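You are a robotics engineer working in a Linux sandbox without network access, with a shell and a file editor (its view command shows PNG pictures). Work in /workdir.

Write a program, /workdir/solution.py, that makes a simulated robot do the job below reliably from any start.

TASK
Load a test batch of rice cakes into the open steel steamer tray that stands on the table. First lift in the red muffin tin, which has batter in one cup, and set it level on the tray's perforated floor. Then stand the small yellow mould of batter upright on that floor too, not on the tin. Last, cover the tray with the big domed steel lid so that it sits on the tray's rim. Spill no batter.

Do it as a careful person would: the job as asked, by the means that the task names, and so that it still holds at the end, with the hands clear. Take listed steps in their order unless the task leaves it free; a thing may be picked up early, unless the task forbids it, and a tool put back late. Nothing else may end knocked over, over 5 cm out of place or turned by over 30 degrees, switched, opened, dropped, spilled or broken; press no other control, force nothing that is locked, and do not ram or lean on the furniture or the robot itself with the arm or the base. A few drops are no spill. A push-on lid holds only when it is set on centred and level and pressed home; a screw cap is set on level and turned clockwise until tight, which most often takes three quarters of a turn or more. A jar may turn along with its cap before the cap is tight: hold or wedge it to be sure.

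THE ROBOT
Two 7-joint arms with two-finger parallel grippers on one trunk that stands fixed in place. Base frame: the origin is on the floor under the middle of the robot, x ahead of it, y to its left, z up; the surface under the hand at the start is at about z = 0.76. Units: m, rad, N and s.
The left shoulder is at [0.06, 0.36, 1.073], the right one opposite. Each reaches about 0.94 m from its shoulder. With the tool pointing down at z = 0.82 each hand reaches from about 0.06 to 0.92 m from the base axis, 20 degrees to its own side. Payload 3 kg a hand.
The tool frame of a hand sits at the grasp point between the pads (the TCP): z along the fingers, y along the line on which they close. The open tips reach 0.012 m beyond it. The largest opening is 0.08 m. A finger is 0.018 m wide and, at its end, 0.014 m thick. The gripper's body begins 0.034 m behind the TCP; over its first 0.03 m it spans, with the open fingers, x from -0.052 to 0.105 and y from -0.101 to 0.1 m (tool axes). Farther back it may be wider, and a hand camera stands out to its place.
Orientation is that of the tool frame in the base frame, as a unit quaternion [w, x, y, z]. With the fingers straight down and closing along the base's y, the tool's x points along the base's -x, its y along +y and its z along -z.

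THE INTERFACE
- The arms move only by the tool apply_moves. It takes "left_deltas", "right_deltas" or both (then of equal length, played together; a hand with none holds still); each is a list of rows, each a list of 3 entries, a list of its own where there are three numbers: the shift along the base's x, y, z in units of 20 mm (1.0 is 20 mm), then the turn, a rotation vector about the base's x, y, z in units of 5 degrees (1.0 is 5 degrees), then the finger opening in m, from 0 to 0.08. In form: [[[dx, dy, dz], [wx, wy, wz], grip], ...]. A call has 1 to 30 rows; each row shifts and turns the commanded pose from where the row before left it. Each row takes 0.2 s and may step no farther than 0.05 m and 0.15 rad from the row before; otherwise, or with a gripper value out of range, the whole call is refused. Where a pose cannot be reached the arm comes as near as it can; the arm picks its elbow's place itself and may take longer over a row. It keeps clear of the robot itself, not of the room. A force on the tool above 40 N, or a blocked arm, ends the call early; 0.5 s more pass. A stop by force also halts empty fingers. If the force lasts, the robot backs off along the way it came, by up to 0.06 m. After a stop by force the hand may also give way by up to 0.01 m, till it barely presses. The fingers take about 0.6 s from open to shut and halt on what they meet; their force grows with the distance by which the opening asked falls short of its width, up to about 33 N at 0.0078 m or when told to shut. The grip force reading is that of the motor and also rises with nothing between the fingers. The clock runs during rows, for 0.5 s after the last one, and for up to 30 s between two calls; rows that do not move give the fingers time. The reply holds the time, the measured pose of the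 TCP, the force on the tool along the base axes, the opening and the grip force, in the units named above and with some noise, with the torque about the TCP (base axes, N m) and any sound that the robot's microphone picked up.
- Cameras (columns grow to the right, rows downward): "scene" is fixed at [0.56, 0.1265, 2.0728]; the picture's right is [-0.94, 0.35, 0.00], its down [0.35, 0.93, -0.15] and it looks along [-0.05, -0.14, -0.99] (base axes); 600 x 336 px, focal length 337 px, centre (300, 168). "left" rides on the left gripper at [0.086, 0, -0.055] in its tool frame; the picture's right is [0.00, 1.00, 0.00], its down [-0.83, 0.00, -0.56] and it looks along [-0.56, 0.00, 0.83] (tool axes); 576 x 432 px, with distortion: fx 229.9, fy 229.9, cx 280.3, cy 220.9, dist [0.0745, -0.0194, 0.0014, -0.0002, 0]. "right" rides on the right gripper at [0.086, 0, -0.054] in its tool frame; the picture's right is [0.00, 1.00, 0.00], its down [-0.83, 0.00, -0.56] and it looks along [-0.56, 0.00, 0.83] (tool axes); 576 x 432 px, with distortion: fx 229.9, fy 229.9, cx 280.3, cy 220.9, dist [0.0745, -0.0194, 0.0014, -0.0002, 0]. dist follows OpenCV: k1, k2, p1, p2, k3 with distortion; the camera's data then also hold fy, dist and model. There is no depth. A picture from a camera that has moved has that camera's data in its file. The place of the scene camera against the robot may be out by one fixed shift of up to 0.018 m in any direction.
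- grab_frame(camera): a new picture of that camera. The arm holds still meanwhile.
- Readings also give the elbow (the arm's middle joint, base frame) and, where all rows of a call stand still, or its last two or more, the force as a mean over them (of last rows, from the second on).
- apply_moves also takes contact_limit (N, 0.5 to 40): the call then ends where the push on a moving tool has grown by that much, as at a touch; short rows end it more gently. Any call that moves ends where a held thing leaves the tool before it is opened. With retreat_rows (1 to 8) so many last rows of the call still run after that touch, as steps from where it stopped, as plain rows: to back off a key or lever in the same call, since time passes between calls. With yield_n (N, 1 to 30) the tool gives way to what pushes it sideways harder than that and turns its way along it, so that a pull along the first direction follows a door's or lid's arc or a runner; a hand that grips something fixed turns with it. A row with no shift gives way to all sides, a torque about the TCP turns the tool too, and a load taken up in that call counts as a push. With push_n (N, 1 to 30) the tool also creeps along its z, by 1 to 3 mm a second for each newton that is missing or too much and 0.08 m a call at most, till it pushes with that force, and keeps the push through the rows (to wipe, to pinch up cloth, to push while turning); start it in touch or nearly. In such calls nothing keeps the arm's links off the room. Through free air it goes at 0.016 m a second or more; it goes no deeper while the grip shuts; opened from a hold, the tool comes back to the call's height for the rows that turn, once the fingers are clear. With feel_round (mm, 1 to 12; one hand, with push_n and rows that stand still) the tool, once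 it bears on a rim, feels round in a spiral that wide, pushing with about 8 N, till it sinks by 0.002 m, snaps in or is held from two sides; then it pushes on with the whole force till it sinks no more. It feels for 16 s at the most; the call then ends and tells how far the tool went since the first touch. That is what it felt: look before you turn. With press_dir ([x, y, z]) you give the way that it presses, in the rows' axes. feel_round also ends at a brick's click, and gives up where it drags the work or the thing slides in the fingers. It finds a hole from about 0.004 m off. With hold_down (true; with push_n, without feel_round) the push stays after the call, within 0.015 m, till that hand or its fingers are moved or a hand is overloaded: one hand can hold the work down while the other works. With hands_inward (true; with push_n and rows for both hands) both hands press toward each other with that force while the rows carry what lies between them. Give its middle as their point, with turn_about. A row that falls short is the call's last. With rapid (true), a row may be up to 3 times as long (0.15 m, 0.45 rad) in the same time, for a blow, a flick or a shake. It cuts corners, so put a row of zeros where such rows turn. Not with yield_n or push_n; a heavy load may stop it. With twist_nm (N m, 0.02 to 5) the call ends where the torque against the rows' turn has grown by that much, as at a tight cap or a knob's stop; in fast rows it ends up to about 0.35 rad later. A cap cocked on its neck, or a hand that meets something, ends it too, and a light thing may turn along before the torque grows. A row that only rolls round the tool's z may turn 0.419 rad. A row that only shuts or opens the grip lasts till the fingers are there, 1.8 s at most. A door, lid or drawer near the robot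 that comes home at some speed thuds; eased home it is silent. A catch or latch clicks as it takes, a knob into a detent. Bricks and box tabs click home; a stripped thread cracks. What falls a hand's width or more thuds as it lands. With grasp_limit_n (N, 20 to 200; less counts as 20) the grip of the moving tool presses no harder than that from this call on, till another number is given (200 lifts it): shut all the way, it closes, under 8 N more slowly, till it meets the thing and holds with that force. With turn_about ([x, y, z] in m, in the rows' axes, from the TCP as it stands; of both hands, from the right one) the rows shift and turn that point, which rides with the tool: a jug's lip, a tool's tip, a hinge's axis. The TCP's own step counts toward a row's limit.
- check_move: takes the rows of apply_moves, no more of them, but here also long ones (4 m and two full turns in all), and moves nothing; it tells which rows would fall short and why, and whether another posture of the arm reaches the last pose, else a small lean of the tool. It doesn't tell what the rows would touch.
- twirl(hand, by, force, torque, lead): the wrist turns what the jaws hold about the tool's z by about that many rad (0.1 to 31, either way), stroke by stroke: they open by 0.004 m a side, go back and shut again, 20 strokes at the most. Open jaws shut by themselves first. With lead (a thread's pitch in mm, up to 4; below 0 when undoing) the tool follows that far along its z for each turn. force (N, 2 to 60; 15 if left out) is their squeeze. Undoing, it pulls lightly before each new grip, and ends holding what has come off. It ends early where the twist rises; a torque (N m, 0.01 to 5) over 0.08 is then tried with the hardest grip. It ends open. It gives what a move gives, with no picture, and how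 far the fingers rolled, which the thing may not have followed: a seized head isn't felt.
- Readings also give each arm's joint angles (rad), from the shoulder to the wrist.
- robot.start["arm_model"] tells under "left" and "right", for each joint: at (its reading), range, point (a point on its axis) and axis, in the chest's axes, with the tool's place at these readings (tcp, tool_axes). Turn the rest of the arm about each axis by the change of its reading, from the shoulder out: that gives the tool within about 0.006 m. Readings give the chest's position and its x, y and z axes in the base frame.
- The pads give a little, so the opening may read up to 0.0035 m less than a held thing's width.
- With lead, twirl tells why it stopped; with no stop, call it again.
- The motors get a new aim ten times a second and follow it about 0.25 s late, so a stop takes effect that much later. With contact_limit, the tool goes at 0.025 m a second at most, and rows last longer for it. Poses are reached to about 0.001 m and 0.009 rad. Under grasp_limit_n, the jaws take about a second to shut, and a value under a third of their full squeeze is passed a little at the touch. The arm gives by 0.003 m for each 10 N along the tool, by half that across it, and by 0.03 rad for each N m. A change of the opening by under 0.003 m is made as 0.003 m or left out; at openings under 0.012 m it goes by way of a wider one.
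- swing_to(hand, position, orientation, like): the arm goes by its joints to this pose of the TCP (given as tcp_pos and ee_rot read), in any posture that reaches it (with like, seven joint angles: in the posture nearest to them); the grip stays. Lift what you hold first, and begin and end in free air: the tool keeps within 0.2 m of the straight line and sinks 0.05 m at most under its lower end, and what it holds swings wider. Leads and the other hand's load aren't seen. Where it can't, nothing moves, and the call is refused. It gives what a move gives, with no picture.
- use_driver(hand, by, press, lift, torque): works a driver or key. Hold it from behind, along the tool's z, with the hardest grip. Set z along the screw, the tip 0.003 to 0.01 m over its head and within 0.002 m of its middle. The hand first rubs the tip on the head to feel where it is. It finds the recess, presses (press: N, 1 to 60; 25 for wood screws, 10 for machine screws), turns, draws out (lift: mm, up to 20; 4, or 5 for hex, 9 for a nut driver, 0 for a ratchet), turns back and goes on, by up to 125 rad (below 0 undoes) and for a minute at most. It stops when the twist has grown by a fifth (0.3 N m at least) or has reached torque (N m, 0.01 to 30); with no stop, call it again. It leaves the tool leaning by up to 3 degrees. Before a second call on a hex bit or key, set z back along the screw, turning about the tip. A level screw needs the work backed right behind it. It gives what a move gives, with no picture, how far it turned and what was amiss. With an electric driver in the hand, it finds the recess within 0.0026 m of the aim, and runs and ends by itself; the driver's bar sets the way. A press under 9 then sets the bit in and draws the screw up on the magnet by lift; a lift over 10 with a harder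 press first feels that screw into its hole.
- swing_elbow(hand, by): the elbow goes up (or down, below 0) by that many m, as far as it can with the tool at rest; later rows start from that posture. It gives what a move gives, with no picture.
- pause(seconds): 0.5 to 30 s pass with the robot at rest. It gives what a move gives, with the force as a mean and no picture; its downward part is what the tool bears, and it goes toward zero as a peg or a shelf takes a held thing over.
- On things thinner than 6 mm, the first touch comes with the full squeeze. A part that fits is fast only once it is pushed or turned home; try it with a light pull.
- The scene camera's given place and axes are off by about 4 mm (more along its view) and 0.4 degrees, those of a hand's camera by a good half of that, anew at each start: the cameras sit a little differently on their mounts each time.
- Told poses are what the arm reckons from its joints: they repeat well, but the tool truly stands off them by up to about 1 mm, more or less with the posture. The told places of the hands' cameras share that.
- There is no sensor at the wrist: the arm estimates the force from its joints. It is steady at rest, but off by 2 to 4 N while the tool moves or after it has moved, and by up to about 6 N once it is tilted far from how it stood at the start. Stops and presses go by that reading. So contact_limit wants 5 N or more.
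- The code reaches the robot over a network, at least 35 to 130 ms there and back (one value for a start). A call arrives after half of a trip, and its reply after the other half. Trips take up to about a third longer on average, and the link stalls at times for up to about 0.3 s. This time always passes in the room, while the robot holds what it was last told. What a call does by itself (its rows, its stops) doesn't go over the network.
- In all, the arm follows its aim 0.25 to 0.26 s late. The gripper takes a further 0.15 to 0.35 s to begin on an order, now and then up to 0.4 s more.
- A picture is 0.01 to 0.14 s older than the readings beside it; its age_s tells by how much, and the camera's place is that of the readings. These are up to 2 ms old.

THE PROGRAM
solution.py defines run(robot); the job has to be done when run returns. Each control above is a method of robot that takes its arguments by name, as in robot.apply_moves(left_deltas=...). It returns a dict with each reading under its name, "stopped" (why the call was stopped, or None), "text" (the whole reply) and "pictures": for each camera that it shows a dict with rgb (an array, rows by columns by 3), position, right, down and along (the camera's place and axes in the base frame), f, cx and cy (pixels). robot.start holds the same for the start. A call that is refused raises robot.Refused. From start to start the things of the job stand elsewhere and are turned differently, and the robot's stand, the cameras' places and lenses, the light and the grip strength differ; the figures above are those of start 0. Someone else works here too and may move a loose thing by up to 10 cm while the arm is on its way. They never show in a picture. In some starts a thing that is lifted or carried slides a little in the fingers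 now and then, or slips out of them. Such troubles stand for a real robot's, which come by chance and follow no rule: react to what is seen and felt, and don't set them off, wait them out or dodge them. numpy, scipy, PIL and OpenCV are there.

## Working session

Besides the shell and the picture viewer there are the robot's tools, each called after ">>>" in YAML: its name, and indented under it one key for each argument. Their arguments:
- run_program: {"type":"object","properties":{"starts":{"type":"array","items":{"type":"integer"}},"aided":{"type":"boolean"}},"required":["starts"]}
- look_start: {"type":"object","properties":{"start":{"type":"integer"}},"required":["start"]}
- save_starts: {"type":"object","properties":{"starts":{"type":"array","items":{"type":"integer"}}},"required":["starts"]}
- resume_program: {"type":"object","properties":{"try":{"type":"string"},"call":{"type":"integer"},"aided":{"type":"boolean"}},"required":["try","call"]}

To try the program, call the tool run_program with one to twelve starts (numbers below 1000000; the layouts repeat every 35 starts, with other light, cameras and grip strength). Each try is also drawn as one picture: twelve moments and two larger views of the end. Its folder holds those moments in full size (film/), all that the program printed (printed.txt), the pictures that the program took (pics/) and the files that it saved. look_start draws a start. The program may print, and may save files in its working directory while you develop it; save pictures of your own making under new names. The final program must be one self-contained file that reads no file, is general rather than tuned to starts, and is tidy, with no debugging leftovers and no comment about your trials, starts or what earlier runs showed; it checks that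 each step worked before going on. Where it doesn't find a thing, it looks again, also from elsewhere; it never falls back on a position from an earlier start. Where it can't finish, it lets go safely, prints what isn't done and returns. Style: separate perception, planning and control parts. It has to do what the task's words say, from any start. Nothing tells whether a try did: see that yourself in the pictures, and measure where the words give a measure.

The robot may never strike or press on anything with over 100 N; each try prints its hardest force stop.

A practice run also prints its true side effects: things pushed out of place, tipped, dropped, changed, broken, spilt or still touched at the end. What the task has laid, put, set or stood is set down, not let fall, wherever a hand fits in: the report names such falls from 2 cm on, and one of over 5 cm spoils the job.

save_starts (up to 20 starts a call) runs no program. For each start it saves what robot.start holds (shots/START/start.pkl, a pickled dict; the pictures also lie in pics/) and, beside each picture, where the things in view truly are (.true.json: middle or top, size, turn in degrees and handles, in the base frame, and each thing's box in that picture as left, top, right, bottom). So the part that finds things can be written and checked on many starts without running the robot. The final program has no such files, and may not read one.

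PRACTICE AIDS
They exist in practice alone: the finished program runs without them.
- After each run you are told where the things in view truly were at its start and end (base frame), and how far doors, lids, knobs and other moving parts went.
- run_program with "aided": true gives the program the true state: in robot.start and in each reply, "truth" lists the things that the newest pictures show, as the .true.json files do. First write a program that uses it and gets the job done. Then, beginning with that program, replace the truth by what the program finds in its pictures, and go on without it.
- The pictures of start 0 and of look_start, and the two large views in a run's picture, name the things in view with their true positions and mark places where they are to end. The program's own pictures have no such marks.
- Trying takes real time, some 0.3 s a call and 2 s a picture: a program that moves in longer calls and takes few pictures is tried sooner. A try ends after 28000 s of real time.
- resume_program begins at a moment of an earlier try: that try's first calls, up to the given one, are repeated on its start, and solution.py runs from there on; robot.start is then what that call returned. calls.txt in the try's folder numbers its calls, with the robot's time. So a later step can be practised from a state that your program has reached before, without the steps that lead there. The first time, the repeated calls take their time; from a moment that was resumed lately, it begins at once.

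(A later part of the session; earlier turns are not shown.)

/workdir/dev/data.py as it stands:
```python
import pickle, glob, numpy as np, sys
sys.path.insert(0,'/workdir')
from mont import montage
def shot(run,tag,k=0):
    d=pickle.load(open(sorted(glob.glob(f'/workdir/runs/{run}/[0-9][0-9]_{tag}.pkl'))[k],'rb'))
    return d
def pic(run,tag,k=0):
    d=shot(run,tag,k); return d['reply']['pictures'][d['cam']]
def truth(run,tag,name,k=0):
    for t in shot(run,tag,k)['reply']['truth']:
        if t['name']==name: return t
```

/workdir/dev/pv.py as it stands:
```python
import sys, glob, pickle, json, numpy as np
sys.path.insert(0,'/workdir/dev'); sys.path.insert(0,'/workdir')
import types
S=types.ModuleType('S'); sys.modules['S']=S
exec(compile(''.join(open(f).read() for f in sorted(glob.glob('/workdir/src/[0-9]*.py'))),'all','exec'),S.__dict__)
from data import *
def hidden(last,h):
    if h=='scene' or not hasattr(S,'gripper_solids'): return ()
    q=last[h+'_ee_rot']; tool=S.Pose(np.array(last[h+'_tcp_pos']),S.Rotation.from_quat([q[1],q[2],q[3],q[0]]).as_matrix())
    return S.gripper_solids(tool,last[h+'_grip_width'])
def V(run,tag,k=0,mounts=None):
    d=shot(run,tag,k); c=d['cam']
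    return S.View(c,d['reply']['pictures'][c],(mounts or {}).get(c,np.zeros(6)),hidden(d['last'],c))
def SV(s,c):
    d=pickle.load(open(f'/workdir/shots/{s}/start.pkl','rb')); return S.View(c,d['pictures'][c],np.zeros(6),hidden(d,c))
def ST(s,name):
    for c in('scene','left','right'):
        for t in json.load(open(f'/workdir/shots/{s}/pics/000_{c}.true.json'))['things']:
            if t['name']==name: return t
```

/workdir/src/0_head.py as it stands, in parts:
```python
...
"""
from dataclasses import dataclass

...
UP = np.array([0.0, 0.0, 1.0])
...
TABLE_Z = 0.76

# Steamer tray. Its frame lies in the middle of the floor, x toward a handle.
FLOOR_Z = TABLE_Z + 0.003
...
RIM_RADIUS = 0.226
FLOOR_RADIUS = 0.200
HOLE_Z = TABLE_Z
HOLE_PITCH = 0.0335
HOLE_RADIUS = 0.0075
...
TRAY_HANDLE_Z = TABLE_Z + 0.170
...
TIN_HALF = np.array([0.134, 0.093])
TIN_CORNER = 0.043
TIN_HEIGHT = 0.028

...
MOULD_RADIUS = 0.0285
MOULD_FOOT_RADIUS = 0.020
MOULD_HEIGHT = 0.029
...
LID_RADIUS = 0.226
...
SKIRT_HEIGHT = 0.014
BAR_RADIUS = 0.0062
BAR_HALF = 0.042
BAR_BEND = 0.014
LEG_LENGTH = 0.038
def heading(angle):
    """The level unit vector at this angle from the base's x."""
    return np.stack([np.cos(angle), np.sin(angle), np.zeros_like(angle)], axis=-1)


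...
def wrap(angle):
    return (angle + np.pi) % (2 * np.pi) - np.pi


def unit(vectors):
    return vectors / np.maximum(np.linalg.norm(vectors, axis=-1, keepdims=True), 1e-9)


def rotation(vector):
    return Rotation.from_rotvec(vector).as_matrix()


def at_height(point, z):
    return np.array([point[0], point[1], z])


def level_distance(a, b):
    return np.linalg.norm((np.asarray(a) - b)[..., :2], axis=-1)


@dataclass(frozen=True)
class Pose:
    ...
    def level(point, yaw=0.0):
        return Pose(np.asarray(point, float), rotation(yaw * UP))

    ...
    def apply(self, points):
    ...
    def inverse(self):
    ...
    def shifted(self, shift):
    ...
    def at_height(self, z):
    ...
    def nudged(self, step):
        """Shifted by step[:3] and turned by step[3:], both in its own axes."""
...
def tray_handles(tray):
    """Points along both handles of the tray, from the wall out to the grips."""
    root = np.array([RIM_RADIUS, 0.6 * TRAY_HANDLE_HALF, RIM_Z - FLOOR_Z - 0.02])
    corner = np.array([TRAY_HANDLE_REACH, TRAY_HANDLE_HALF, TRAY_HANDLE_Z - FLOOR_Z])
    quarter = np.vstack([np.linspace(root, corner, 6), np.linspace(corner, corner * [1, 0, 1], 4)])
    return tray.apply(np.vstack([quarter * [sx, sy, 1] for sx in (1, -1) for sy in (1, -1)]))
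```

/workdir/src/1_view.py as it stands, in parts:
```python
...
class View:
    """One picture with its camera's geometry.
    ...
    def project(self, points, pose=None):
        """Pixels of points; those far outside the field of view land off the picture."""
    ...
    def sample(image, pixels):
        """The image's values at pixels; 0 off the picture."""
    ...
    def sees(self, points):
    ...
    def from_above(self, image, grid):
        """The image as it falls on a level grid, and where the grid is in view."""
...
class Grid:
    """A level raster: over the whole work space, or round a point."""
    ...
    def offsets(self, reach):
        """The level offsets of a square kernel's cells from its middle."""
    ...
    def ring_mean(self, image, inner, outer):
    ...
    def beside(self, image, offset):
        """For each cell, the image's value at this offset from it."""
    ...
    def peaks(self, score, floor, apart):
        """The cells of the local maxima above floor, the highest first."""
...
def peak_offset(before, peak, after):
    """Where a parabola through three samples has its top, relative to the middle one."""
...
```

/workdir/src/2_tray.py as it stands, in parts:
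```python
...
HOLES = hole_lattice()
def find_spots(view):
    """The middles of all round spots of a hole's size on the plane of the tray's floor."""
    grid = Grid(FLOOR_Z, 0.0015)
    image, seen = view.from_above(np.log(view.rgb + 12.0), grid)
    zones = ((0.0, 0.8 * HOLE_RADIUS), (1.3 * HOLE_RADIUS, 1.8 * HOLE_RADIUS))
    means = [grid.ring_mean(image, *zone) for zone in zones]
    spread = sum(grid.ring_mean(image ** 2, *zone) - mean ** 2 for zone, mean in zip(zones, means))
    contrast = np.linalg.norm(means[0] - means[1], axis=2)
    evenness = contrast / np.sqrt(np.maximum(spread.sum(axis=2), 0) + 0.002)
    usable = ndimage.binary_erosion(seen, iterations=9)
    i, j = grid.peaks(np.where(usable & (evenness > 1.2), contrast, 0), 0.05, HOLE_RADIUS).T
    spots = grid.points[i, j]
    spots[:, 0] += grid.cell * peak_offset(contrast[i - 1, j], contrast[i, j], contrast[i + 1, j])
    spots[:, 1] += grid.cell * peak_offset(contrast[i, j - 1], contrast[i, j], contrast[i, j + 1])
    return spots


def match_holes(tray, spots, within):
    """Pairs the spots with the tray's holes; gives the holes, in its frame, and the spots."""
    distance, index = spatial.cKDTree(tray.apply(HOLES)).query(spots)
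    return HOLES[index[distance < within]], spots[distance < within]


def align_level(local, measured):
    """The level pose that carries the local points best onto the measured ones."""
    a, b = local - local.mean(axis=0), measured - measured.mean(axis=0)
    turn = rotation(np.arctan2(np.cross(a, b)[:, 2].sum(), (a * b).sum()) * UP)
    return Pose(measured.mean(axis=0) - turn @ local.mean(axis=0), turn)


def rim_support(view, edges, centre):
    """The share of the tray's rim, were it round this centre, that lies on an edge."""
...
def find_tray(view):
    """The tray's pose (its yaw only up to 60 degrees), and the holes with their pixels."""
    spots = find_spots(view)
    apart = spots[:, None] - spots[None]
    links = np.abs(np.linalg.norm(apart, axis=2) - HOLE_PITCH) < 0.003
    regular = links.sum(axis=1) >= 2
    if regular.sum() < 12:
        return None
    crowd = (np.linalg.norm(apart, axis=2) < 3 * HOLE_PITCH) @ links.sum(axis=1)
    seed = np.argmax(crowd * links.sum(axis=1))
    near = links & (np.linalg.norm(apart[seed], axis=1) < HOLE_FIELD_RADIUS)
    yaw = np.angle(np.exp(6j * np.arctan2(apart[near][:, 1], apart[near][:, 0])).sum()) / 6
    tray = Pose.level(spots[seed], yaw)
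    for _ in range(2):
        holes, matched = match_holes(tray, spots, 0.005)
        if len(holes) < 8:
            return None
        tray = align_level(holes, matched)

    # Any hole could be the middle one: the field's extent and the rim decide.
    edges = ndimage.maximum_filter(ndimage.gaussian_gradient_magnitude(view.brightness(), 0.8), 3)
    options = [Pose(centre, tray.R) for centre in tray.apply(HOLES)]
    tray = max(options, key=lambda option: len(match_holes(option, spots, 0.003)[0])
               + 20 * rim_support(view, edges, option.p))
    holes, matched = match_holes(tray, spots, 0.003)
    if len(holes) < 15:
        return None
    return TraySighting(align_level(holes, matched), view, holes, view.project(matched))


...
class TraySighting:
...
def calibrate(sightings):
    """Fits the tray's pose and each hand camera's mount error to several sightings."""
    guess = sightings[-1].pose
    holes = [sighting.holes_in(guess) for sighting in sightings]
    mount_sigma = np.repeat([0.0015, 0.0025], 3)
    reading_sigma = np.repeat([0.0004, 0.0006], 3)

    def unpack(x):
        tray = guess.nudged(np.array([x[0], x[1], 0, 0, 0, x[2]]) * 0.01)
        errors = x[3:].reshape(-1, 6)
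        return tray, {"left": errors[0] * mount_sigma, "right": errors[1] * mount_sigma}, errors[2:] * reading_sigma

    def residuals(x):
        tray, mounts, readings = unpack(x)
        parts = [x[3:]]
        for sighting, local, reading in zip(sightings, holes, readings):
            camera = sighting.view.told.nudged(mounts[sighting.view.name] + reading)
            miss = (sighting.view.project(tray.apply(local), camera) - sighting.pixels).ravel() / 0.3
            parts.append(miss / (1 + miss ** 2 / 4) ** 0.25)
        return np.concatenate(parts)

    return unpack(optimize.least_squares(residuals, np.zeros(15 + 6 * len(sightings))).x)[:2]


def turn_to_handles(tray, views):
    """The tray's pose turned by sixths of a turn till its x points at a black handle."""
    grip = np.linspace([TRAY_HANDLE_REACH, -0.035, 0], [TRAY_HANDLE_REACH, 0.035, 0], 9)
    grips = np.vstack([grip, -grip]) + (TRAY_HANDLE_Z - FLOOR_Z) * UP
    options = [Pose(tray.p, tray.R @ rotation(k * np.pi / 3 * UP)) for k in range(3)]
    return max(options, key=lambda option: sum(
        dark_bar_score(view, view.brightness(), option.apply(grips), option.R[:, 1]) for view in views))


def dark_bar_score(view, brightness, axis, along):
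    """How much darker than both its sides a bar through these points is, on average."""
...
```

View /workdir/pics/a.png

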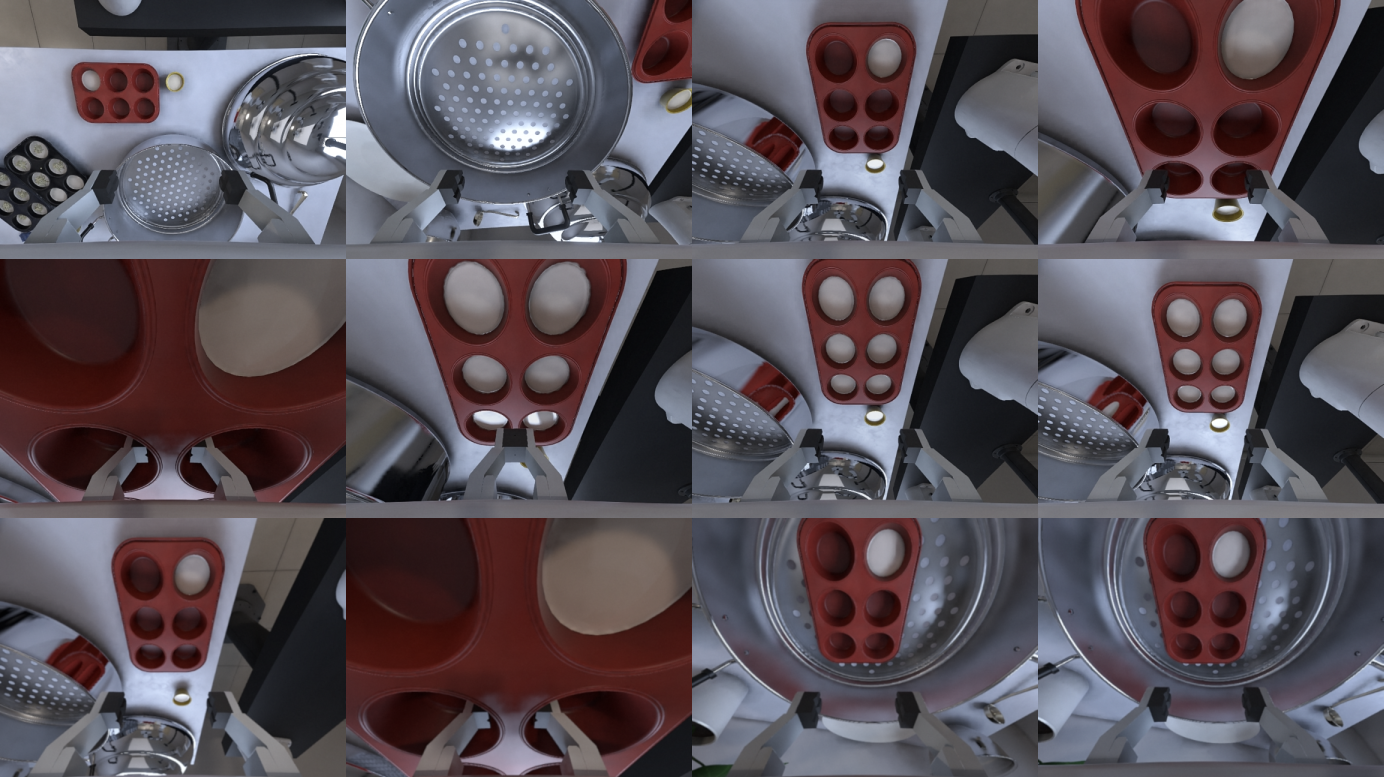

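```bash
cd /workdir && grep -n -A3 -B3 "STOPPED" runs/008_start27/printed.txt | cut -c1-220 | head -20
python - <<'EOF'
t=open('src/2_tray.py').read()
a=t.index('def match_holes'); b=t.index('def align_level')
t=t[:a]+'''def match_holes(lattice, spots, within):
    """Pairs the spots with the lattice's places; gives the holes, in the tray's frame, and the spots."""
    distance, index = spatial.cKDTree(lattice).query(spots)
    return HOLES[index[distance < within]], spots[distance < within]


'''+t[b:]
t=t.replace('''    grid = Grid(FLOOR_Z, 0.0015)
''','''    grid = Grid(HOLE_Z, 0.0015)
''')
a=t.index('    tray = Pose.level(spots[seed], yaw)'); b=t.index('@dataclass')
t=t[:a]+'''    lattice = Pose.level(spots[seed], yaw).apply(HOLES)
    for _ in range(3):
        holes, matched = match_holes(lattice, spots, 0.004)
        if len(holes) < 8:
            return None
        lattice = (HOLES + UP) @ np.linalg.lstsq(holes + UP, matched, rcond=None)[0]

    # Any hole could be the middle one: the field's extent and the rim decide.
    edges = ndimage.maximum_filter(ndimage.gaussian_gradient_magnitude(view.brightness(), 0.8), 3)
    lattice -= lattice.mean(axis=0)
    centre = max(lattice + spots[seed], key=lambda centre: len(match_holes(lattice + centre, spots, 0.004)[0])
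                 + 20 * rim_support(view, edges, centre))
    holes, matched = match_holes(lattice + centre, spots, 0.004)
    if len(holes) < 15:
        return None
    return TraySighting(align_level(holes, matched), view, holes, view.project(matched))


'''+t[b:]
t=t.replace('mount_sigma = np.repeat([0.0015, 0.0025], 3)','mount_sigma = np.array([0.0015, 0.0015, 0.0035, 0.0025, 0.0025, 0.0025])')
t=t.replace('(TRAY_HANDLE_Z - FLOOR_Z)','(TRAY_HANDLE_Z - TABLE_Z)')
t=t.replace('Grid(HOLE_Z','Grid(TABLE_Z')
open('src/2_tray.py','w').write(t)
h=open('src/0_head.py').read()
h=h.replace('HOLE_Z = TABLE_Z\n','').replace('RIM_Z - FLOOR_Z - 0.02','RIM_Z - TABLE_Z - 0.02').replace('TRAY_HANDLE_Z - FLOOR_Z','TRAY_HANDLE_Z - TABLE_Z').replace('Its frame lies in the middle of the floor, x toward a handle.','Its frame lies in the middle of its underside, x toward a handle.')
h=h.replace('TIN_HEIGHT = 0.028','TIN_HEIGHT = 0.030\nTIN_EDGE = 0.005')
open('src/0_head.py','w').write(h)
EOF
cat > src/3_outline.py <<'EOF'
# --- Fitting a known outline to the edges in pictures ---

@dataclass(frozen=True)
class Shape:
    """What a thing looks like.

    cue(view) is an image in which the thing is higher than its surroundings, by
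    about contrast. outline(eye) gives points on its silhouette and tangents that
    run counterclockwise round it, for a camera at eye; all in the thing's frame.
    """
    cue: Callable
    contrast: float
    outline: Callable


@dataclass(frozen=True)
class Fit:
    pose: Pose
    support: float


@dataclass(frozen=True)
class Edges:
    """Outline points, the edge pixels found for them, and how clear those are."""
    view: View
    points: np.ndarray
    pixels: np.ndarray
    normals: np.ndarray
    weights: np.ndarray

    def misses(self, pose):
        return ((self.view.project(pose.apply(self.points)) - self.pixels) * self.normals).sum(axis=1)


def find_edges(shape, pose, view, cue, reach):
    """Looks across the outline, up to reach to either side, for the steepest fall of the cue."""
    points, tangents = shape.outline(pose.inverse().apply(view.pose.p))
    seen = view.sees(pose.apply(points))
    points, tangents = points[seen], tangents[seen]
    pixels = view.project(pose.apply(points))
    normals = unit(view.project(pose.apply(points + 0.001 * tangents)) - pixels)[:, ::-1] * [-1, 1]
    span = np.maximum(reach * view.focal[0] / np.linalg.norm(pose.apply(points) - view.pose.p, axis=1), 2.0)
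    steps = np.arange(-30, 30.1, 0.5)
    across = pixels[:, None] + steps[:, None] * normals[:, None]
    fall = -ndimage.gaussian_filter1d(view.sample(cue, across), 1.6, axis=1, order=1) * 6 / shape.contrast
    fall *= ndimage.minimum_filter1d(view.sample(view.clear, across) > 0.99, 9, axis=1)
    nearness = np.clip(1 - (steps / (1.5 * span[:, None])) ** 2, 0, 1)
    best = np.argmax((np.sqrt(np.maximum(fall, 0)) * nearness)[:, 1:-1], axis=1) + 1
    before, peak, after = (fall[np.arange(len(points)), best + k] for k in (-1, 0, 1))
    found = pixels + (steps[best] + 0.5 * peak_offset(before, peak, after))[:, None] * normals
    return Edges(view, points, found, normals, np.clip(peak, 0, 1))


def fit_outline(shape, guess, views, freedom, reaches=(0.008, 0.004, 0.002)):
    """The pose near guess whose outline lies on the views' edges.

    freedom holds how far the pose is likely to be off, as in Pose.nudged. The
    fit's support is the share of the outline in view that lies on clear edges.
    """
    cues = [shape.cue(view) for view in views]
    x = np.zeros(6 + 3 * len(views))

    def poses(x):
        pose = guess.nudged(x[:6] * freedom)
        return [pose.shifted(0.0003 * camera_error) for camera_error in x[6:].reshape(-1, 3)]

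    def residuals(x, edges):
        misses = np.concatenate([found.misses(pose) for found, pose in zip(edges, poses(x))]) / 0.7
        weights = np.concatenate([found.weights for found in edges])
        return np.concatenate([x, weights * np.sign(misses) * np.sqrt(2 * np.log1p(misses ** 2))])

    for reach in reaches:
        edges = [find_edges(shape, pose, view, cue, reach) for pose, view, cue in zip(poses(x), views, cues)]
        x = optimize.least_squares(residuals, x, args=(edges,), max_nfev=20).x
    on_edge = np.concatenate([(np.abs(found.misses(pose)) < 1.5) & (found.weights > 0.35)
                              for found, pose in zip(edges, poses(x))])
    return Fit(guess.nudged(x[:6] * freedom), on_edge.sum() / max(len(on_edge), 30))


ON_A_SURFACE = np.array([0.01, 0.01, 0.0005, 0.0, 0.0, 0.1])
ANY_WAY = np.array([0.006, 0.006, 0.006, 0.04, 0.04, 0.04])


# --- The tin: a red rectangle with round corners ---

def tin_distance(points):
    """How far points, in the tin's frame, lie outside its edge as seen from above."""
    beyond = np.abs(points[..., :2]) - (TIN_HALF - TIN_CORNER)
    return np.linalg.norm(np.maximum(beyond, 0), axis=-1) + np.minimum(beyond.max(axis=-1), 0) - TIN_CORNER


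def tin_edge():
    """Points round the tin's edge, at the height of its underside, and the outward directions there."""
    rays = heading(np.linspace(0, 2 * np.pi, 96, endpoint=False))
    points = 0.2 * rays
    for _ in range(8):
        points -= tin_distance(points)[:, None] * rays
    core = np.append(TIN_HALF - TIN_CORNER, 0)
    return points, unit(points - np.clip(points, -core, core))


def tin_outline(eye):
    points, outward = tin_edge()
    facing = ((eye - points) * outward).sum(axis=1) > 0
    return points + np.outer(TIN_HEIGHT - TIN_EDGE * facing, UP), np.cross(UP, outward)


TIN = Shape(View.redness, 0.4, tin_outline)


def spot_tin(view, z):
    """Rough poses of red patches of the tin's shape that stand at height z."""
    grid = Grid(z + TIN_HEIGHT, 0.005)
    redness, seen = grid_values = view.from_above(view.redness(), grid)
    red = np.float32(np.clip((redness - 0.35) / 0.1, -1, 1) * seen)
    yaws = np.radians(np.arange(0, 180, 6))
    scores = []
    for yaw in yaws:
        distance = tin_distance(grid.offsets(0.17) @ rotation(yaw * UP)[:2, :2])
        inside, outside = (distance < -0.002) & (distance > -0.02), (distance > 0.002) & (distance < 0.02)
        kernel = np.float32(inside / inside.sum() - outside / outside.sum()) / 2
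        scores.append(cv2.filter2D(red, -1, kernel, borderType=cv2.BORDER_CONSTANT))
    return [Pose.level(at_height(grid.points[i, j], z), yaws[np.argmax([score[i, j] for score in scores])])
            for i, j in grid.peaks(np.max(scores, axis=0), 0.35, 0.1)[:2]]


# --- The mould: a small yellow ring round pale batter ---

def mould_outline(eye):
    outward = heading(np.linspace(0, 2 * np.pi, 60, endpoint=False))
    top, foot = MOULD_RADIUS * outward + MOULD_HEIGHT * UP, MOULD_FOOT_RADIUS * outward
    tangents = np.cross(UP, outward)
    wall_hidden = ((eye - top) * np.cross(tangents, top - foot)).sum(axis=1) < 0
    return top[wall_hidden], tangents[wall_hidden]


MOULD = Shape(View.yellowness, 0.4, mould_outline)


def spot_mould(view, z):
    """Rough poses of yellow rings of the mould's size that stand at height z."""
    grid = Grid(z + MOULD_HEIGHT, 0.0015)
    yellowness, seen = view.from_above(view.yellowness(), grid)
    yellow = cv2.GaussianBlur(yellowness, (0, 0), 1.0)
    rays = heading(np.linspace(0, 2 * np.pi, 24, endpoint=False))
    rises = [np.clip(grid.beside(yellow, (MOULD_RADIUS - 0.003) * ray)
                     - grid.beside(yellow, (MOULD_RADIUS + 0.012) * ray), -0.1, 0.3) / 0.3 for ray in rays]
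    pale = grid.ring_mean(yellow, 0.022, MOULD_RADIUS) > grid.ring_mean(yellow, 0.0, 0.012)
    score = np.mean(rises, axis=0) * (pale & ndimage.binary_erosion(seen, iterations=12))
    return [Pose.level(at_height(grid.points[i, j], z)) for i, j in grid.peaks(score, 0.4, 0.03)[:3]]


# --- The lid: a large circle with a black bow handle above its middle ---

def handle_axis():
    """Points along the middle of the lid's handle, from foot to foot, and its direction there."""
    bend = np.linspace(0, np.pi / 2, 7)[1:-1]
    half = np.vstack([
        np.linspace([BAR_HALF, 0, -LEG_LENGTH], [BAR_HALF, 0, -BAR_BEND], 10),
        [BAR_HALF - BAR_BEND, 0, -BAR_BEND] + BAR_BEND * heading(bend)[:, [0, 2, 1]],
        np.linspace([BAR_HALF - BAR_BEND, 0, 0], [0.0015, 0, 0], 10)])
    points = np.vstack([half, half[::-1] * [-1, 1, 1]])
    return points, unit(np.gradient(points, axis=0))


HANDLE_AXIS, HANDLE_ALONG = handle_axis()


def handle_outline(eye):
    aside = BAR_RADIUS * unit(np.cross(HANDLE_AXIS - eye, HANDLE_ALONG))
    points, tangents = np.vstack([HANDLE_AXIS + aside, HANDLE_AXIS - aside]), np.vstack([HANDLE_ALONG, -HANDLE_ALONG])
    passes = np.linalg.norm(np.cross(unit(points - eye)[:, None], HANDLE_AXIS - eye), axis=2).min(axis=1)
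    uncovered = passes > 0.93 * BAR_RADIUS
    return points[uncovered], tangents[uncovered]


LID = Shape(lambda view: -view.brightness(), 0.4, handle_outline)


def spot_lid_circles(view, tray):
    """The middles of the circles of the lid's size on the table, the tray's own left out."""
    grid = Grid(TABLE_Z + SKIRT_HEIGHT, 0.004)
    image, seen = view.from_above(cv2.GaussianBlur(view.brightness(), (0, 0), 0.8), grid)
    slopes = np.stack(np.gradient(image), axis=-1) * ndimage.binary_erosion(seen, iterations=2)[..., None]
    score = np.zeros_like(image)
    rays = heading(np.linspace(0, 2 * np.pi, 60, endpoint=False))
    for ray in rays:
        across, along = np.abs(slopes @ ray[:2]), np.abs(slopes @ np.cross(UP, ray)[:2])
        edge = cv2.dilate(np.float32(np.clip((across - 2 * along) / 0.08, 0, 1)), np.ones((2, 2)))
        score += grid.beside(edge, LID_RADIUS * ray) / len(rays)
    score[level_distance(grid.points, tray.p) < RIM_RADIUS + 0.7 * LID_RADIUS] = 0
    return [grid.points[i, j] for i, j in grid.peaks(score, 0.15, 0.04)[:3]]


def spot_handle(views, around, reach, yaws):
    """The level pose, within reach of a point, at which the lid's handle looks darkest."""
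    places = Grid(around[2], 0.003, around, reach).points.reshape(-1, 1, 3)
    brightness = [cv2.GaussianBlur(view.brightness(), (0, 0), 1.0) for view in views]
    turns = [rotation(yaw * UP) for yaw in yaws]
    scores = np.array([sum(dark_bar_score(view, image, places + HANDLE_AXIS[::2] @ turn.T, HANDLE_ALONG[::2] @ turn.T)
                           for view, image in zip(views, brightness)) for turn in turns]) / len(views)
    k, place = np.unravel_index(np.argmax(scores), scores.shape)
    return Fit(Pose(places[place, 0], turns[k]), scores[k, place])


EOF
sed -i 's/redness, seen = grid_values = /redness, seen = /' src/3_outline.py
sed -i 's/^from dataclasses import dataclass/from dataclasses import dataclass\nfrom typing import Callable/' src/0_head.py
cd dev && cat > t3.py <<'EOF'
from pv import *
import time
np.set_printoptions(precision=1,suppress=True,linewidth=150)
RUNS=['008_start24','008_start27','008_start3']
def cal(run):
    ss=[S.find_tray(V(run,t)) for t in('trayL','trayR0','trayR1')]
    return S.calibrate(ss)
def tp(run,tag,name,k=0):
    t=truth(run,tag,name,k)
    if name=='steamer lid': return S.Pose.level(t['handles'][0],np.radians(t['yaw']))
    return S.Pose.level([*t['centre'][:2],t['foot_top_z'][0]],np.radians(t['yaw']+90))
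def show(f,t):
    if isinstance(f,S.Pose): f=S.Fit(f,0)
    return f"{(f.pose.p-t.p)*1000} yaw {np.degrees(S.wrap(2*(f.pose.yaw-t.yaw))/2):.1f} tilt {np.degrees(f.pose.tilt):.1f} sup {f.support:.2f}"
if __name__=='__main__':
  for run in RUNS:
    tray,m=cal(run); print(run,(tray.p-truth(run,'surveyS','upper steamer tray')['top'])*1000,{k:v*1000 for k,v in m.items()})
    for tag in ['surveyL','surveyR','surveyS','tinHigh','tinLow','tinDone','mouldDone']:
        v=V(run,tag,0,m); t=tp(run,tag,'spare muffin tin'); t0=time.time(); gs=S.spot_tin(v,t.p[2]); t1=time.time()
        for g in gs: print('  tin',tag,show(g,t),'->',show(S.fit_outline(S.TIN,g,[v],S.ON_A_SURFACE),t),round(t1-t0,2),round(time.time()-t1,2))
    for tag in ['surveyL','surveyR','surveyS','tinHigh','mouldHigh','mouldLow','mouldGrip','mouldDone']:
        v=V(run,tag,0,m); t=tp(run,tag,'puto mould'); t0=time.time(); gs=S.spot_mould(v,t.p[2]); t1=time.time()
        for g in gs: print('  mould',tag,show(g,t),'->',show(S.fit_outline(S.MOULD,g,[v],S.ON_A_SURFACE),t),round(t1-t0,2),round(time.time()-t1,2))
    for tag in ['surveyL','surveyR','surveyS','tinOverL']:
        v=V(run,tag,0,m); t=tp(run,tag,'steamer lid'); t0=time.time(); gs=S.spot_lid_circles(v,tray); t1=time.time()
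        for g in gs: print('  lid',tag,(g-t.p)[:2]*1000,'->',show(S.spot_handle([v],S.at_height(g,0.978),0.021,np.radians(np.arange(0,180,7.5))),t),round(t1-t0,2),round(time.time()-t1,2))
    for tags in [['lidView0'],['lidView1'],['lidView0','lidView1'],['lidPre']]:
        vs=[V(run,tag,0,m) for tag in tags]; t=tp(run,tags[0],'steamer lid')
        print('  handle',tags,show(S.fit_outline(S.LID,t.nudged(np.array([.003,.002,0,0,0,.05])),vs,S.ON_A_SURFACE),t),'|',show(S.fit_outline(S.LID,t.nudged(np.array([.003,.002,0,0,0,.05])),vs,S.ANY_WAY),t))
EOF
python t3.py
```

```text
20-right 26.4 [ 0.359  -0.3798  0.7797] err [-1.   0.2 -0.3] 0.005 F [1.7, 0.6, 1.8] w 0.06 0.0 q [-0.3  0.2  0.   3.  -0.6  0.  -1.2]
21-right grip 0.0 -> 0.0295 33.7 [0.3587, -0.38, 0.7791] F [-0.5, 0.4, 3.2] None
22-  SEE tinGrip  | spare muffin tin [0.359, -0.38, 0.776] yaw 0.0 tilt 0 
23:STOPPED stopped in row 8 (right hand): the held thing left the tool; the commanded pose is now the measured one
24-   TEXT stopped in row 8 (right hand): the held thing left the tool; the commanded pose is now the measured one
25-right 30.1 [ 0.3593 -0.3796  0.8844] err [ -0.7   0.4 -50.6] 0.007 F [-0.4, -0.3, 1.4] w 0.0 26.4 q [-0.5 -0.4  0.5  3.   0.4  0.5 -1.9]
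26-  SEE tinLift  | spare muffin tin [0.358, -0.378, 0.776] yaw 0.0 tilt 0 
--
41-  SEE tinOver  | spare muffin tin [0.71, -0.235, 0.922] yaw -76.0 tilt 0 
42-  SEE tinOverL 
43-right 51.6 [ 0.7104 -0.2368  0.8039] err [ 0.1 -0.5 -1.1] 0.007 F [0.9, 1.5, -3.2] w 0.0253 32.9 q [-0.4  0.8  0.6  1.7 -0.7  0.8  0.3]
44:STOPPED stopped in row 6 (right hand): the force on the tool changed by as much as was asked; the commanded pose now lies on the row's line, as far along as t
45-   TEXT stopped in row 6 (right hand): the force on the tool changed by as much as was asked; the commanded pose now lies on the row's line, as far along as the tool got
46-right 53.4 [ 0.7106 -0.2365  0.7922] err [ 0.3 -0.2 17.2] 0.007 F [-0.4, -0.5, -1.2] w 0.0252 32.7 q [-0.3  0.9  0.6  1.7 -0.7  0.8  0.3]
47-  SEE tinDown  | spare muffin tin [0.71, -0.236, 0.779] yaw -76.0 tilt 0 
--
60-right 74.5 [ 0.666  -0.1014  0.9292] err [ 0.6  0.7 -0.8] 0.008 F [0.3, -0.4, -1.1] w 0.0554 33.6 q [-0.2  0.6  0.7  1.8 -0.5  1.  -1.3]
61-  SEE mouldOver  | puto mould [0.666, -0.101, 0.923] yaw -49.0 tilt 1 
62-right 77.0 [ 0.6647 -0.1032  0.8052] err [-0.7 -1.1  0.2] 0.005 F [-0.2, 1.9, -0.1] w 0.0554 33.3 q [-0.1  0.8  0.6  1.7 -0.6  0.8 -1.2]
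63:STOPPED stopped in row 8 (right hand): the force on the tool changed by as much as was asked; the commanded pose now lies on the row's line, as far along as t
008_start24 [-0.2 -0.7 -3. ] {'left': array([ 1.4,  1. , -3.4, -2.7,  1.7, -0.5]), 'right': array([ 1.5,  1.5, -0.1, -0.7,  0.8,  0.2])}
  tin surveyL [-5.  0.  0.] yaw 0.0 tilt 0.0 sup 0.00 -> [-2.6 -4.5 -1.1] yaw -1.1 tilt 0.0 sup 1.00 0.29 0.33
  tin surveyR [-5.  0.  0.] yaw 0.0 tilt 0.0 sup 0.00 -> [ 0.5 -1.2 -3.7] yaw 0.0 tilt 0.0 sup 1.00 0.28 0.2
  tin surveyS [  5. -15.   0.] yaw 0.0 tilt 0.0 sup 0.00 -> [  3.5 -17.2  -0.7] yaw -0.9 tilt 0.0 sup 0.99 0.26 0.18
  tin tinHigh [0. 0. 0.] yaw 0.0 tilt 0.0 sup 0.00 -> [-0.7  0.4 -3.5] yaw -0.2 tilt 0.0 sup 1.00 0.26 0.1
  tin tinLow [  0. -15.   0.] yaw 0.0 tilt 0.0 sup 0.00 -> [-0.6 -9.7 -1.5] yaw -0.1 tilt 0.0 sup 0.91 0.26 0.13
  tin tinDone [-4. -3.  0.] yaw -1.0 tilt 0.0 sup 0.00 -> [-1.3 -0.9 -3.1] yaw -0.3 tilt 0.0 sup 1.00 0.35 0.14
  tin mouldDone [ 1. -3.  0.] yaw -1.0 tilt 0.0 sup 0.00 -> [ 0.7 -2.  -0.3] yaw -0.3 tilt 0.0 sup 0.93 0.28 0.15
  mould surveyL [-2.5  1.   0. ] yaw 45.0 tilt 0.0 sup 0.00 -> [-1.9  1.1  0.2] yaw 45.0 tilt 0.0 sup 1.00 0.77 0.07
  mould surveyR [-1.  -3.5  0. ] yaw 45.0 tilt 0.0 sup 0.00 -> [-1.1 -2.3  0.2] yaw 45.0 tilt 0.0 sup 1.00 0.61 0.07
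  mould surveyR [ 293. -776.    0.] yaw 45.0 tilt 0.0 sup 0.00 -> [ 299.6 -779.1    0. ] yaw 45.0 tilt 0.0 sup 0.43 0.61 0.17
  mould surveyS [  5. -17.   0.] yaw 45.0 tilt 0.0 sup 0.00 -> [  3.8 -17.7   0. ] yaw 45.0 tilt 0.0 sup 1.00 0.57 0.11
  mould surveyS [ 534.5 -663.5    0. ] yaw 45.0 tilt 0.0 sup 0.00 -> [ 529.8 -666.9    0. ] yaw 45.0 tilt 0.0 sup 0.53 0.57 0.2
  mould surveyS [ 528.5 -524.     0. ] yaw 45.0 tilt 0.0 sup 0.00 -> [ 527.5 -525.8    0. ] yaw 45.0 tilt 0.0 sup 0.50 0.57 0.29
  mould tinHigh [  0.5 -11.    0. ] yaw 45.0 tilt 0.0 sup 0.00 -> [ 0.4 -4.4 -0. ] yaw 48.8 tilt 0.0 sup 1.00 0.73 0.15
  mould tinHigh [  -2.5 -159.5    0. ] yaw 45.0 tilt 0.0 sup 0.00 -> [  -1.5 -156.9    0. ] yaw 45.0 tilt 0.0 sup 0.57 0.73 0.27
  mould tinHigh [  83. -161.    0.] yaw 45.0 tilt 0.0 sup 0.00 -> [  85.3 -157.5    0. ] yaw 45.0 tilt 0.0 sup 0.62 0.73 0.52
  mould mouldHigh [-1. -2.  0.] yaw 45.0 tilt 0.0 sup 0.00 -> [-1.  -1.3  0.2] yaw 45.0 tilt 0.0 sup 1.00 0.56 0.08
  mould mouldLow [-2.5 -2.   0. ] yaw 45.0 tilt 0.0 sup 0.00 -> [-0.3 -0.4  0.3] yaw 44.9 tilt 0.0 sup 1.00 0.62 0.11
  mould mouldLow [-1. -2.  0.] yaw 45.0 tilt 0.0 sup 0.00 -> [-0.3 -0.4  0.3] yaw 45.1 tilt 0.0 sup 1.00 0.62 0.25
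  mould mouldLow [ 0.5 -2.   0. ] yaw 45.0 tilt 0.0 sup 0.00 -> [-0.3 -0.4  0.3] yaw 45.2 tilt 0.0 sup 1.00 0.62 0.4
  mould mouldGrip [-3.5 -4.   0. ] yaw 45.0 tilt 0.0 sup 0.00 -> [-4.3  0.8 -0.2] yaw 44.3 tilt 0.0 sup 0.43 0.55 0.14
  mould mouldDone [ 0.  -4.5  0. ] yaw -8.0 tilt 0.0 sup 0.00 -> [-0.5 -4.   1.8] yaw -8.1 tilt 0.0 sup 1.00 0.53 0.14
  lid surveyL [18.  2.] -> [-3. -4.  0.] yaw 0.0 tilt 0.0 sup 0.50 0.22 0.11
  lid surveyL [-50. 106.] -> [-71.  85.   0.] yaw -82.5 tilt 0.0 sup 0.25 0.22 0.23
  lid surveyL [-150.   26.] -> [-144.   47.    0.] yaw -37.5 tilt 0.0 sup 0.31 0.22 0.34
  lid surveyR [ 2. 58.] -> [-19.  37.   0.] yaw -90.0 tilt 0.0 sup 0.00 0.24 0.1
  lid surveyR [ 22. -34.] -> [  1. -55.   0.] yaw -90.0 tilt 0.0 sup 0.00 0.24 0.19
  lid surveyR [-150. -670.] -> [-171. -649.    0.] yaw 37.5 tilt 0.0 sup 0.11 0.24 0.3
  lid surveyS [  2. -18.] -> [  2. -24.   0.] yaw 15.0 tilt 0.0 sup 0.22 0.23 0.15
  lid surveyS [-126.   10.] -> [-117.   -5.    0.] yaw -15.0 tilt 0.0 sup 0.08 0.23 0.26
  lid surveyS [-154. -238.] -> [-157. -235.    0.] yaw 0.0 tilt 0.0 sup 0.05 0.23 0.37
  lid tinOverL [22. -6.] -> [1. 0. 0.] yaw 0.0 tilt 0.0 sup 0.43 0.23 0.11
  lid tinOverL [-174. -262.] -> [-186. -244.    0.] yaw -22.5 tilt 0.0 sup 0.01 0.23 0.22
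  lid tinOverL [282.  26.] -> [261.   8.   0.] yaw -37.5 tilt 0.0 sup 0.04 0.23 0.33
  handle ['lidView0'] [ 0.1  1.1 -0.9] yaw -0.1 tilt 0.0 sup 0.99 | [ 1.   0.4 -2.3] yaw -0.2 tilt 1.1 sup 0.97
  handle ['lidView1'] [ 0.1 -0.1 -0.6] yaw 0.2 tilt 0.0 sup 0.98 | [-1.4 -2.1 -2.4] yaw 0.9 tilt 1.2 sup 0.99
  handle ['lidView0', 'lidView1'] [ 0.3  0.6 -0.8] yaw -0.0 tilt 0.0 sup 0.99 | [ 0.3  0.2 -1.1] yaw -0.1 tilt 0.6 sup 0.99
  handle ['lidPre'] [-0.1  3.8  0.5] yaw -0.3 tilt 0.0 sup 0.99 | [-0.1  3.9  0.9] yaw -0.2 tilt 0.6 sup 0.99
008_start27 [ 0.3 -1.4 -3. ] {'left': array([ 1.1, -0.8,  6.7,  1.3, -0.7, -1.9]), 'right': array([ 0.1,  1. , -5.8,  1.1, -0.7,  0. ])}
  tin surveyR [0. 0. 0.] yaw 0.0 tilt 0.0 sup 0.00 -> [-0.4 -2.4 -2.9] yaw -0.6 tilt 0.0 sup 1.00 0.26 0.1
  tin surveyS [ -5. -15.   0.] yaw 0.0 tilt 0.0 sup 0.00 -> [ -5.7 -14.1  -0.2] yaw 0.0 tilt 0.0 sup 0.59 0.26 0.11
  tin tinHigh [0. 0. 0.] yaw 0.0 tilt 0.0 sup 0.00 -> [-0.5 -0.3 -3.1] yaw -0.2 tilt 0.0 sup 0.97 0.33 0.13
  tin tinLow [  0. -15.   0.] yaw 0.0 tilt 0.0 sup 0.00 -> [ -0.5 -11.3  -2. ] yaw -0.2 tilt 0.0 sup 0.88 0.37 0.16
  tin tinDone [0. 1. 0.] yaw -2.0 tilt 0.0 sup 0.00 -> [ 2.5 -0.9 -2.6] yaw -0.3 tilt 0.0 sup 1.00 0.37 0.14
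  tin mouldDone [ 0. -4.  0.] yaw -2.0 tilt 0.0 sup 0.00 -> [ 0.6 -2.3 -1.4] yaw -0.3 tilt 0.0 sup 1.00 0.36 0.1
  mould surveyL [0.5 6.  0. ] yaw 3.0 tilt 0.0 sup 0.00 -> [0.3 0.7 0.1] yaw 3.0 tilt 0.0 sup 1.00 0.62 0.08
  mould surveyR [-1.  -4.5  0. ] yaw 3.0 tilt 0.0 sup 0.00 -> [ 0.7 -2.3  0.5] yaw 3.0 tilt 0.0 sup 1.00 0.63 0.14
  mould surveyR [-1. -3.  0.] yaw 3.0 tilt 0.0 sup 0.00 -> [ 0.7 -2.3  0.5] yaw 3.0 tilt 0.0 sup 1.00 0.63 0.23
  mould surveyR [-1.  -1.5  0. ] yaw 3.0 tilt 0.0 sup 0.00 -> [ 0.7 -2.3  0.5] yaw 3.0 tilt 0.0 sup 1.00 0.63 0.34
  mould surveyS [ 527.  -595.5    0. ] yaw 3.0 tilt 0.0 sup 0.00 -> [ 533.  -596.3    0. ] yaw 3.0 tilt 0.0 sup 0.53 0.76 0.13
  mould surveyS [ 522.5 -457.5    0. ] yaw 3.0 tilt 0.0 sup 0.00 -> [ 519.8 -456.     0. ] yaw 3.0 tilt 0.0 sup 0.57 0.76 0.31
  mould tinHigh [ 0.5 -6.   0. ] yaw 3.0 tilt 0.0 sup 0.00 -> [ 0.6 -3.7 -0.1] yaw 9.0 tilt 0.0 sup 1.00 0.81 0.15
  mould tinHigh [ 33.5 250.5   0. ] yaw 3.0 tilt 0.0 sup 0.00 -> [ 36.1 253.2   0. ] yaw 3.0 tilt 0.0 sup 0.00 0.81 0.3
  mould mouldHigh [-1. -3.  0.] yaw 3.0 tilt 0.0 sup 0.00 -> [-0.6 -2.2  0.5] yaw 3.0 tilt 0.0 sup 1.00 0.8 0.08
  mould mouldLow [-2.5 -3.   0. ] yaw 3.0 tilt 0.0 sup 0.00 -> [-0.5 -1.2  0.4] yaw 2.8 tilt 0.0 sup 1.00 0.56 0.09
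  mould mouldLow [-1. -3.  0.] yaw 3.0 tilt 0.0 sup 0.00 -> [-0.5 -1.2  0.4] yaw 3.0 tilt 0.0 sup 1.00 0.56 0.17
  mould mouldLow [ 0.5 -3.   0. ] yaw 3.0 tilt 0.0 sup 0.00 -> [-0.5 -1.2  0.4] yaw 3.1 tilt 0.0 sup 1.00 0.56 0.26
  mould mouldGrip [-1.  -4.5  0. ] yaw 3.0 tilt 0.0 sup 0.00 -> [-0.5 -1.6  0.3] yaw -1.5 tilt 0.0 sup 0.73 0.53 0.11
  mould mouldDone [-1. -5.  0.] yaw -42.0 tilt 0.0 sup 0.00 -> [ 0.5 -3.2  1.3] yaw -42.1 tilt 0.0 sup 1.00 0.55 0.12
  mould mouldDone [ 0.5 -5.   0. ] yaw -42.0 tilt 0.0 sup 0.00 -> [ 0.4 -3.2  1.3] yaw -42.0 tilt 0.0 sup 1.00 0.55 0.25
  mould mouldDone [ 0.5 -3.5  0. ] yaw -42.0 tilt 0.0 sup 0.00 -> [ 0.5 -3.2  1.3] yaw -42.0 tilt 0.0 sup 1.00 0.55 0.42
  lid surveyL [14. -6.] -> [2. 0. 0.] yaw 7.5 tilt 0.0 sup 0.37 0.25 0.12
  lid surveyL [-130.   26.] -> [-139.    8.    0.] yaw 7.5 tilt 0.0 sup 0.31 0.25 0.24
  lid surveyL [-102.  190.] -> [-81. 181.   0.] yaw 0.0 tilt 0.0 sup 0.08 0.25 0.35
  lid surveyR [14. 26.] -> [20.  5.  0.] yaw -22.5 tilt 0.0 sup 0.03 0.22 0.09
  lid surveyR [-10. 118.] -> [-31.  97.   0.] yaw -90.0 tilt 0.0 sup 0.00 0.22 0.17
  lid surveyR [ -70. -114.] -> [ -61. -135.    0.] yaw -60.0 tilt 0.0 sup 0.11 0.22 0.28
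  lid surveyS [ -6. -10.] -> [  0. -19.   0.] yaw 0.0 tilt 0.0 sup 0.18 0.23 0.1
  lid surveyS [174.  14.] -> [180.  -1.   0.] yaw 15.0 tilt 0.0 sup 0.26 0.23 0.2
  lid surveyS [366.  10.] -> [366.  28.   0.] yaw -82.5 tilt 0.0 sup 0.23 0.23 0.31
  lid tinOverL [ 10. -14.] -> [-2.  1.  0.] yaw 0.0 tilt 0.0 sup 0.34 0.21 0.1
  lid tinOverL [-126. -166.] -> [-111. -148.    0.] yaw -60.0 tilt 0.0 sup 0.06 0.21 0.22
  lid tinOverL [166. 282.] -> [145. 282.   0.] yaw 67.5 tilt 0.0 sup -0.00 0.21 0.36
  handle ['lidView0'] [ 0.5 -0.6 -0.5] yaw -0.3 tilt 0.0 sup 0.99 | [ 1.1 -0.9 -1.3] yaw -0.4 tilt 0.8 sup 0.98
  handle ['lidView1'] [-0.8 -0.6 -0.7] yaw 0.3 tilt 0.0 sup 0.98 | [-3.2 -3.2 -3.4] yaw 1.5 tilt 1.9 sup 0.99
  handle ['lidView0', 'lidView1'] [-0.1 -0.  -0.2] yaw -0.0 tilt 0.0 sup 0.99 | [ 0.  -0.2 -0.3] yaw 0.0 tilt 0.8 sup 0.98
  handle ['lidPre'] [-0.2  3.3  1. ] yaw -0.3 tilt 0.0 sup 0.97 | [-0.2  4.2  1.6] yaw -0.2 tilt 1.2 sup 0.97
008_start3 [ 0.6  0.4 -3. ] {'left': array([ 1.2, -2.9,  3.9,  3. , -1.4, -1.1]), 'right': array([ 0. ,  2.9, -3. , -2.7, -0.3, -1. ])}
  tin surveyL [-5.  0.  0.] yaw -6.0 tilt 0.0 sup 0.00 -> [-2.2 -3.  -0.3] yaw -0.3 tilt 0.0 sup 0.85 0.25 0.1
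  tin surveyR [0. 0. 0.] yaw 0.0 tilt 0.0 sup 0.00 -> [ 0.7  0.4 -3.8] yaw -0.1 tilt 0.0 sup 1.00 0.26 0.15
  tin surveyS [-10. -15.   0.] yaw 0.0 tilt 0.0 sup 0.00 -> [-12.8 -15.6  -0.6] yaw -1.3 tilt 0.0 sup 0.98 0.25 0.15
  tin tinHigh [0. 0. 0.] yaw 0.0 tilt 0.0 sup 0.00 -> [ 0.6  0.9 -3.7] yaw -0.2 tilt 0.0 sup 1.00 0.26 0.09
  tin tinLow [  0. -15.   0.] yaw 0.0 tilt 0.0 sup 0.00 -> [ 0.2 -9.7 -1.9] yaw -0.2 tilt 0.0 sup 0.90 0.26 0.11
  tin tinDone [-1.  2.  0.] yaw 3.0 tilt 0.0 sup 0.00 -> [ 1.4  0.3 -2.8] yaw 0.4 tilt 0.0 sup 1.00 0.25 0.12
  tin mouldDone [-1. -3.  0.] yaw -3.0 tilt 0.0 sup 0.00 -> [ 0.4 -0.5 -1.4] yaw 0.3 tilt 0.0 sup 1.00 0.28 0.13
  mould surveyL [1. 2. 0.] yaw -67.0 tilt 0.0 sup 0.00 -> [0.8 0.7 0.1] yaw -67.0 tilt 0.0 sup 1.00 0.65 0.07
  mould surveyL [ 16.  255.5   0. ] yaw -67.0 tilt 0.0 sup 0.00 -> [ 10.  258.6   0. ] yaw -67.0 tilt 0.0 sup 0.22 0.65 0.18
  mould surveyR [-0.5 -2.5  0. ] yaw -67.0 tilt 0.0 sup 0.00 -> [ 0.1 -0.8  0.3] yaw -67.0 tilt 0.0 sup 1.00 0.57 0.17
  mould surveyS [ 526. -457.    0.] yaw -67.0 tilt 0.0 sup 0.00 -> [ 528.3 -468.3    0. ] yaw -67.0 tilt 0.0 sup 0.77 0.64 0.15
  mould surveyS [ -9.5 -16.    0. ] yaw -67.0 tilt 0.0 sup 0.00 -> [-11.9 -16.1   0. ] yaw -67.0 tilt 0.0 sup 1.00 0.64 0.21
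  mould surveyS [ 518.5 -637.     0. ] yaw -67.0 tilt 0.0 sup 0.00 -> [ 524.  -638.8    0. ] yaw -67.0 tilt 0.0 sup 0.48 0.64 0.29
  mould tinHigh [ 1. -7.  0.] yaw -67.0 tilt 0.0 sup 0.00 -> [ 1.4 -2.9 -0. ] yaw -62.5 tilt 0.0 sup 1.00 0.53 0.09
  mould mouldHigh [-0.5 -2.5  0. ] yaw -67.0 tilt 0.0 sup 0.00 -> [ 0.  -1.1  0.4] yaw -67.0 tilt 0.0 sup 1.00 0.51 0.08
  mould mouldLow [-0.5 -2.5  0. ] yaw -67.0 tilt 0.0 sup 0.00 -> [ 0.2 -0.3  0.5] yaw -66.9 tilt 0.0 sup 1.00 0.53 0.11
  mould mouldGrip [-0.5 -4.   0. ] yaw -67.0 tilt 0.0 sup 0.00 -> [0.2 0.5 0.2] yaw -69.5 tilt 0.0 sup 0.73 0.65 0.12
  mould mouldDone [ 0.5 -2.   0. ] yaw 60.0 tilt 0.0 sup 0.00 -> [ 0.7 -0.8  1.8] yaw 60.0 tilt 0.0 sup 1.00 0.5 0.13
  lid surveyL [10.  6.] -> [-5. -6.  0.] yaw 0.0 tilt 0.0 sup 0.33 0.2 0.11
  lid surveyL [-138.  110.] -> [-126.   89.    0.] yaw -90.0 tilt 0.0 sup 0.07 0.2 0.22
  lid surveyL [-130. -342.] -> [-127. -336.    0.] yaw -7.5 tilt 0.0 sup 0.03 0.2 0.32
  lid surveyR [ 2. 10.] -> [-19. -11.   0.] yaw -90.0 tilt 0.0 sup 0.00 0.22 0.09
  lid surveyR [ -62. -650.] -> [ -77. -647.    0.] yaw -15.0 tilt 0.0 sup 0.09 0.22 0.2
  lid surveyR [ 282. -862.] -> [ 261. -877.    0.] yaw -90.0 tilt 0.0 sup 0.00 0.22 0.3
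  lid surveyS [-10. -10.] -> [-10. -19.   0.] yaw 7.5 tilt 0.0 sup 0.16 0.22 0.12
  lid surveyS [ 262. -858.] -> [ 265. -837.    0.] yaw -52.5 tilt 0.0 sup 0.15 0.22 0.23
  lid surveyS [ 326. -866.] -> [ 338. -881.    0.] yaw -52.5 tilt 0.0 sup 0.15 0.22 0.33
  lid tinOverL [14. -6.] -> [-1.  6.  0.] yaw 7.5 tilt 0.0 sup 0.36 0.19 0.11
  lid tinOverL [ 274. -858.] -> [ 253. -879.    0.] yaw -90.0 tilt 0.0 sup 0.00 0.19 0.22
  lid tinOverL [ 318. -926.] -> [ 297. -947.    0.] yaw -90.0 tilt 0.0 sup 0.00 0.19 0.33
  handle ['lidView0'] [ 1.1  0.1 -1.4] yaw -0.6 tilt 0.0 sup 0.98 | [ 4.1 -2.6 -5.3] yaw -1.7 tilt 0.7 sup 1.00
  handle ['lidView1'] [-0.3  1.6 -1. ] yaw 0.0 tilt 0.0 sup 0.80 | [-5.2 -3.3 -6.9] yaw 2.6 tilt 2.7 sup 0.93
  handle ['lidView0', 'lidView1'] [ 0.   1.4 -1. ] yaw -0.1 tilt 0.0 sup 0.89 | [ 0.2  1.  -1.4] yaw -0.0 tilt 1.0 sup 0.93
  handle ['lidPre'] [-0.2  2.2 -0.3] yaw -0.4 tilt 0.0 sup 1.00 | [-0.2  3.  -0.8] yaw -0.3 tilt 1.8 sup 1.00
```

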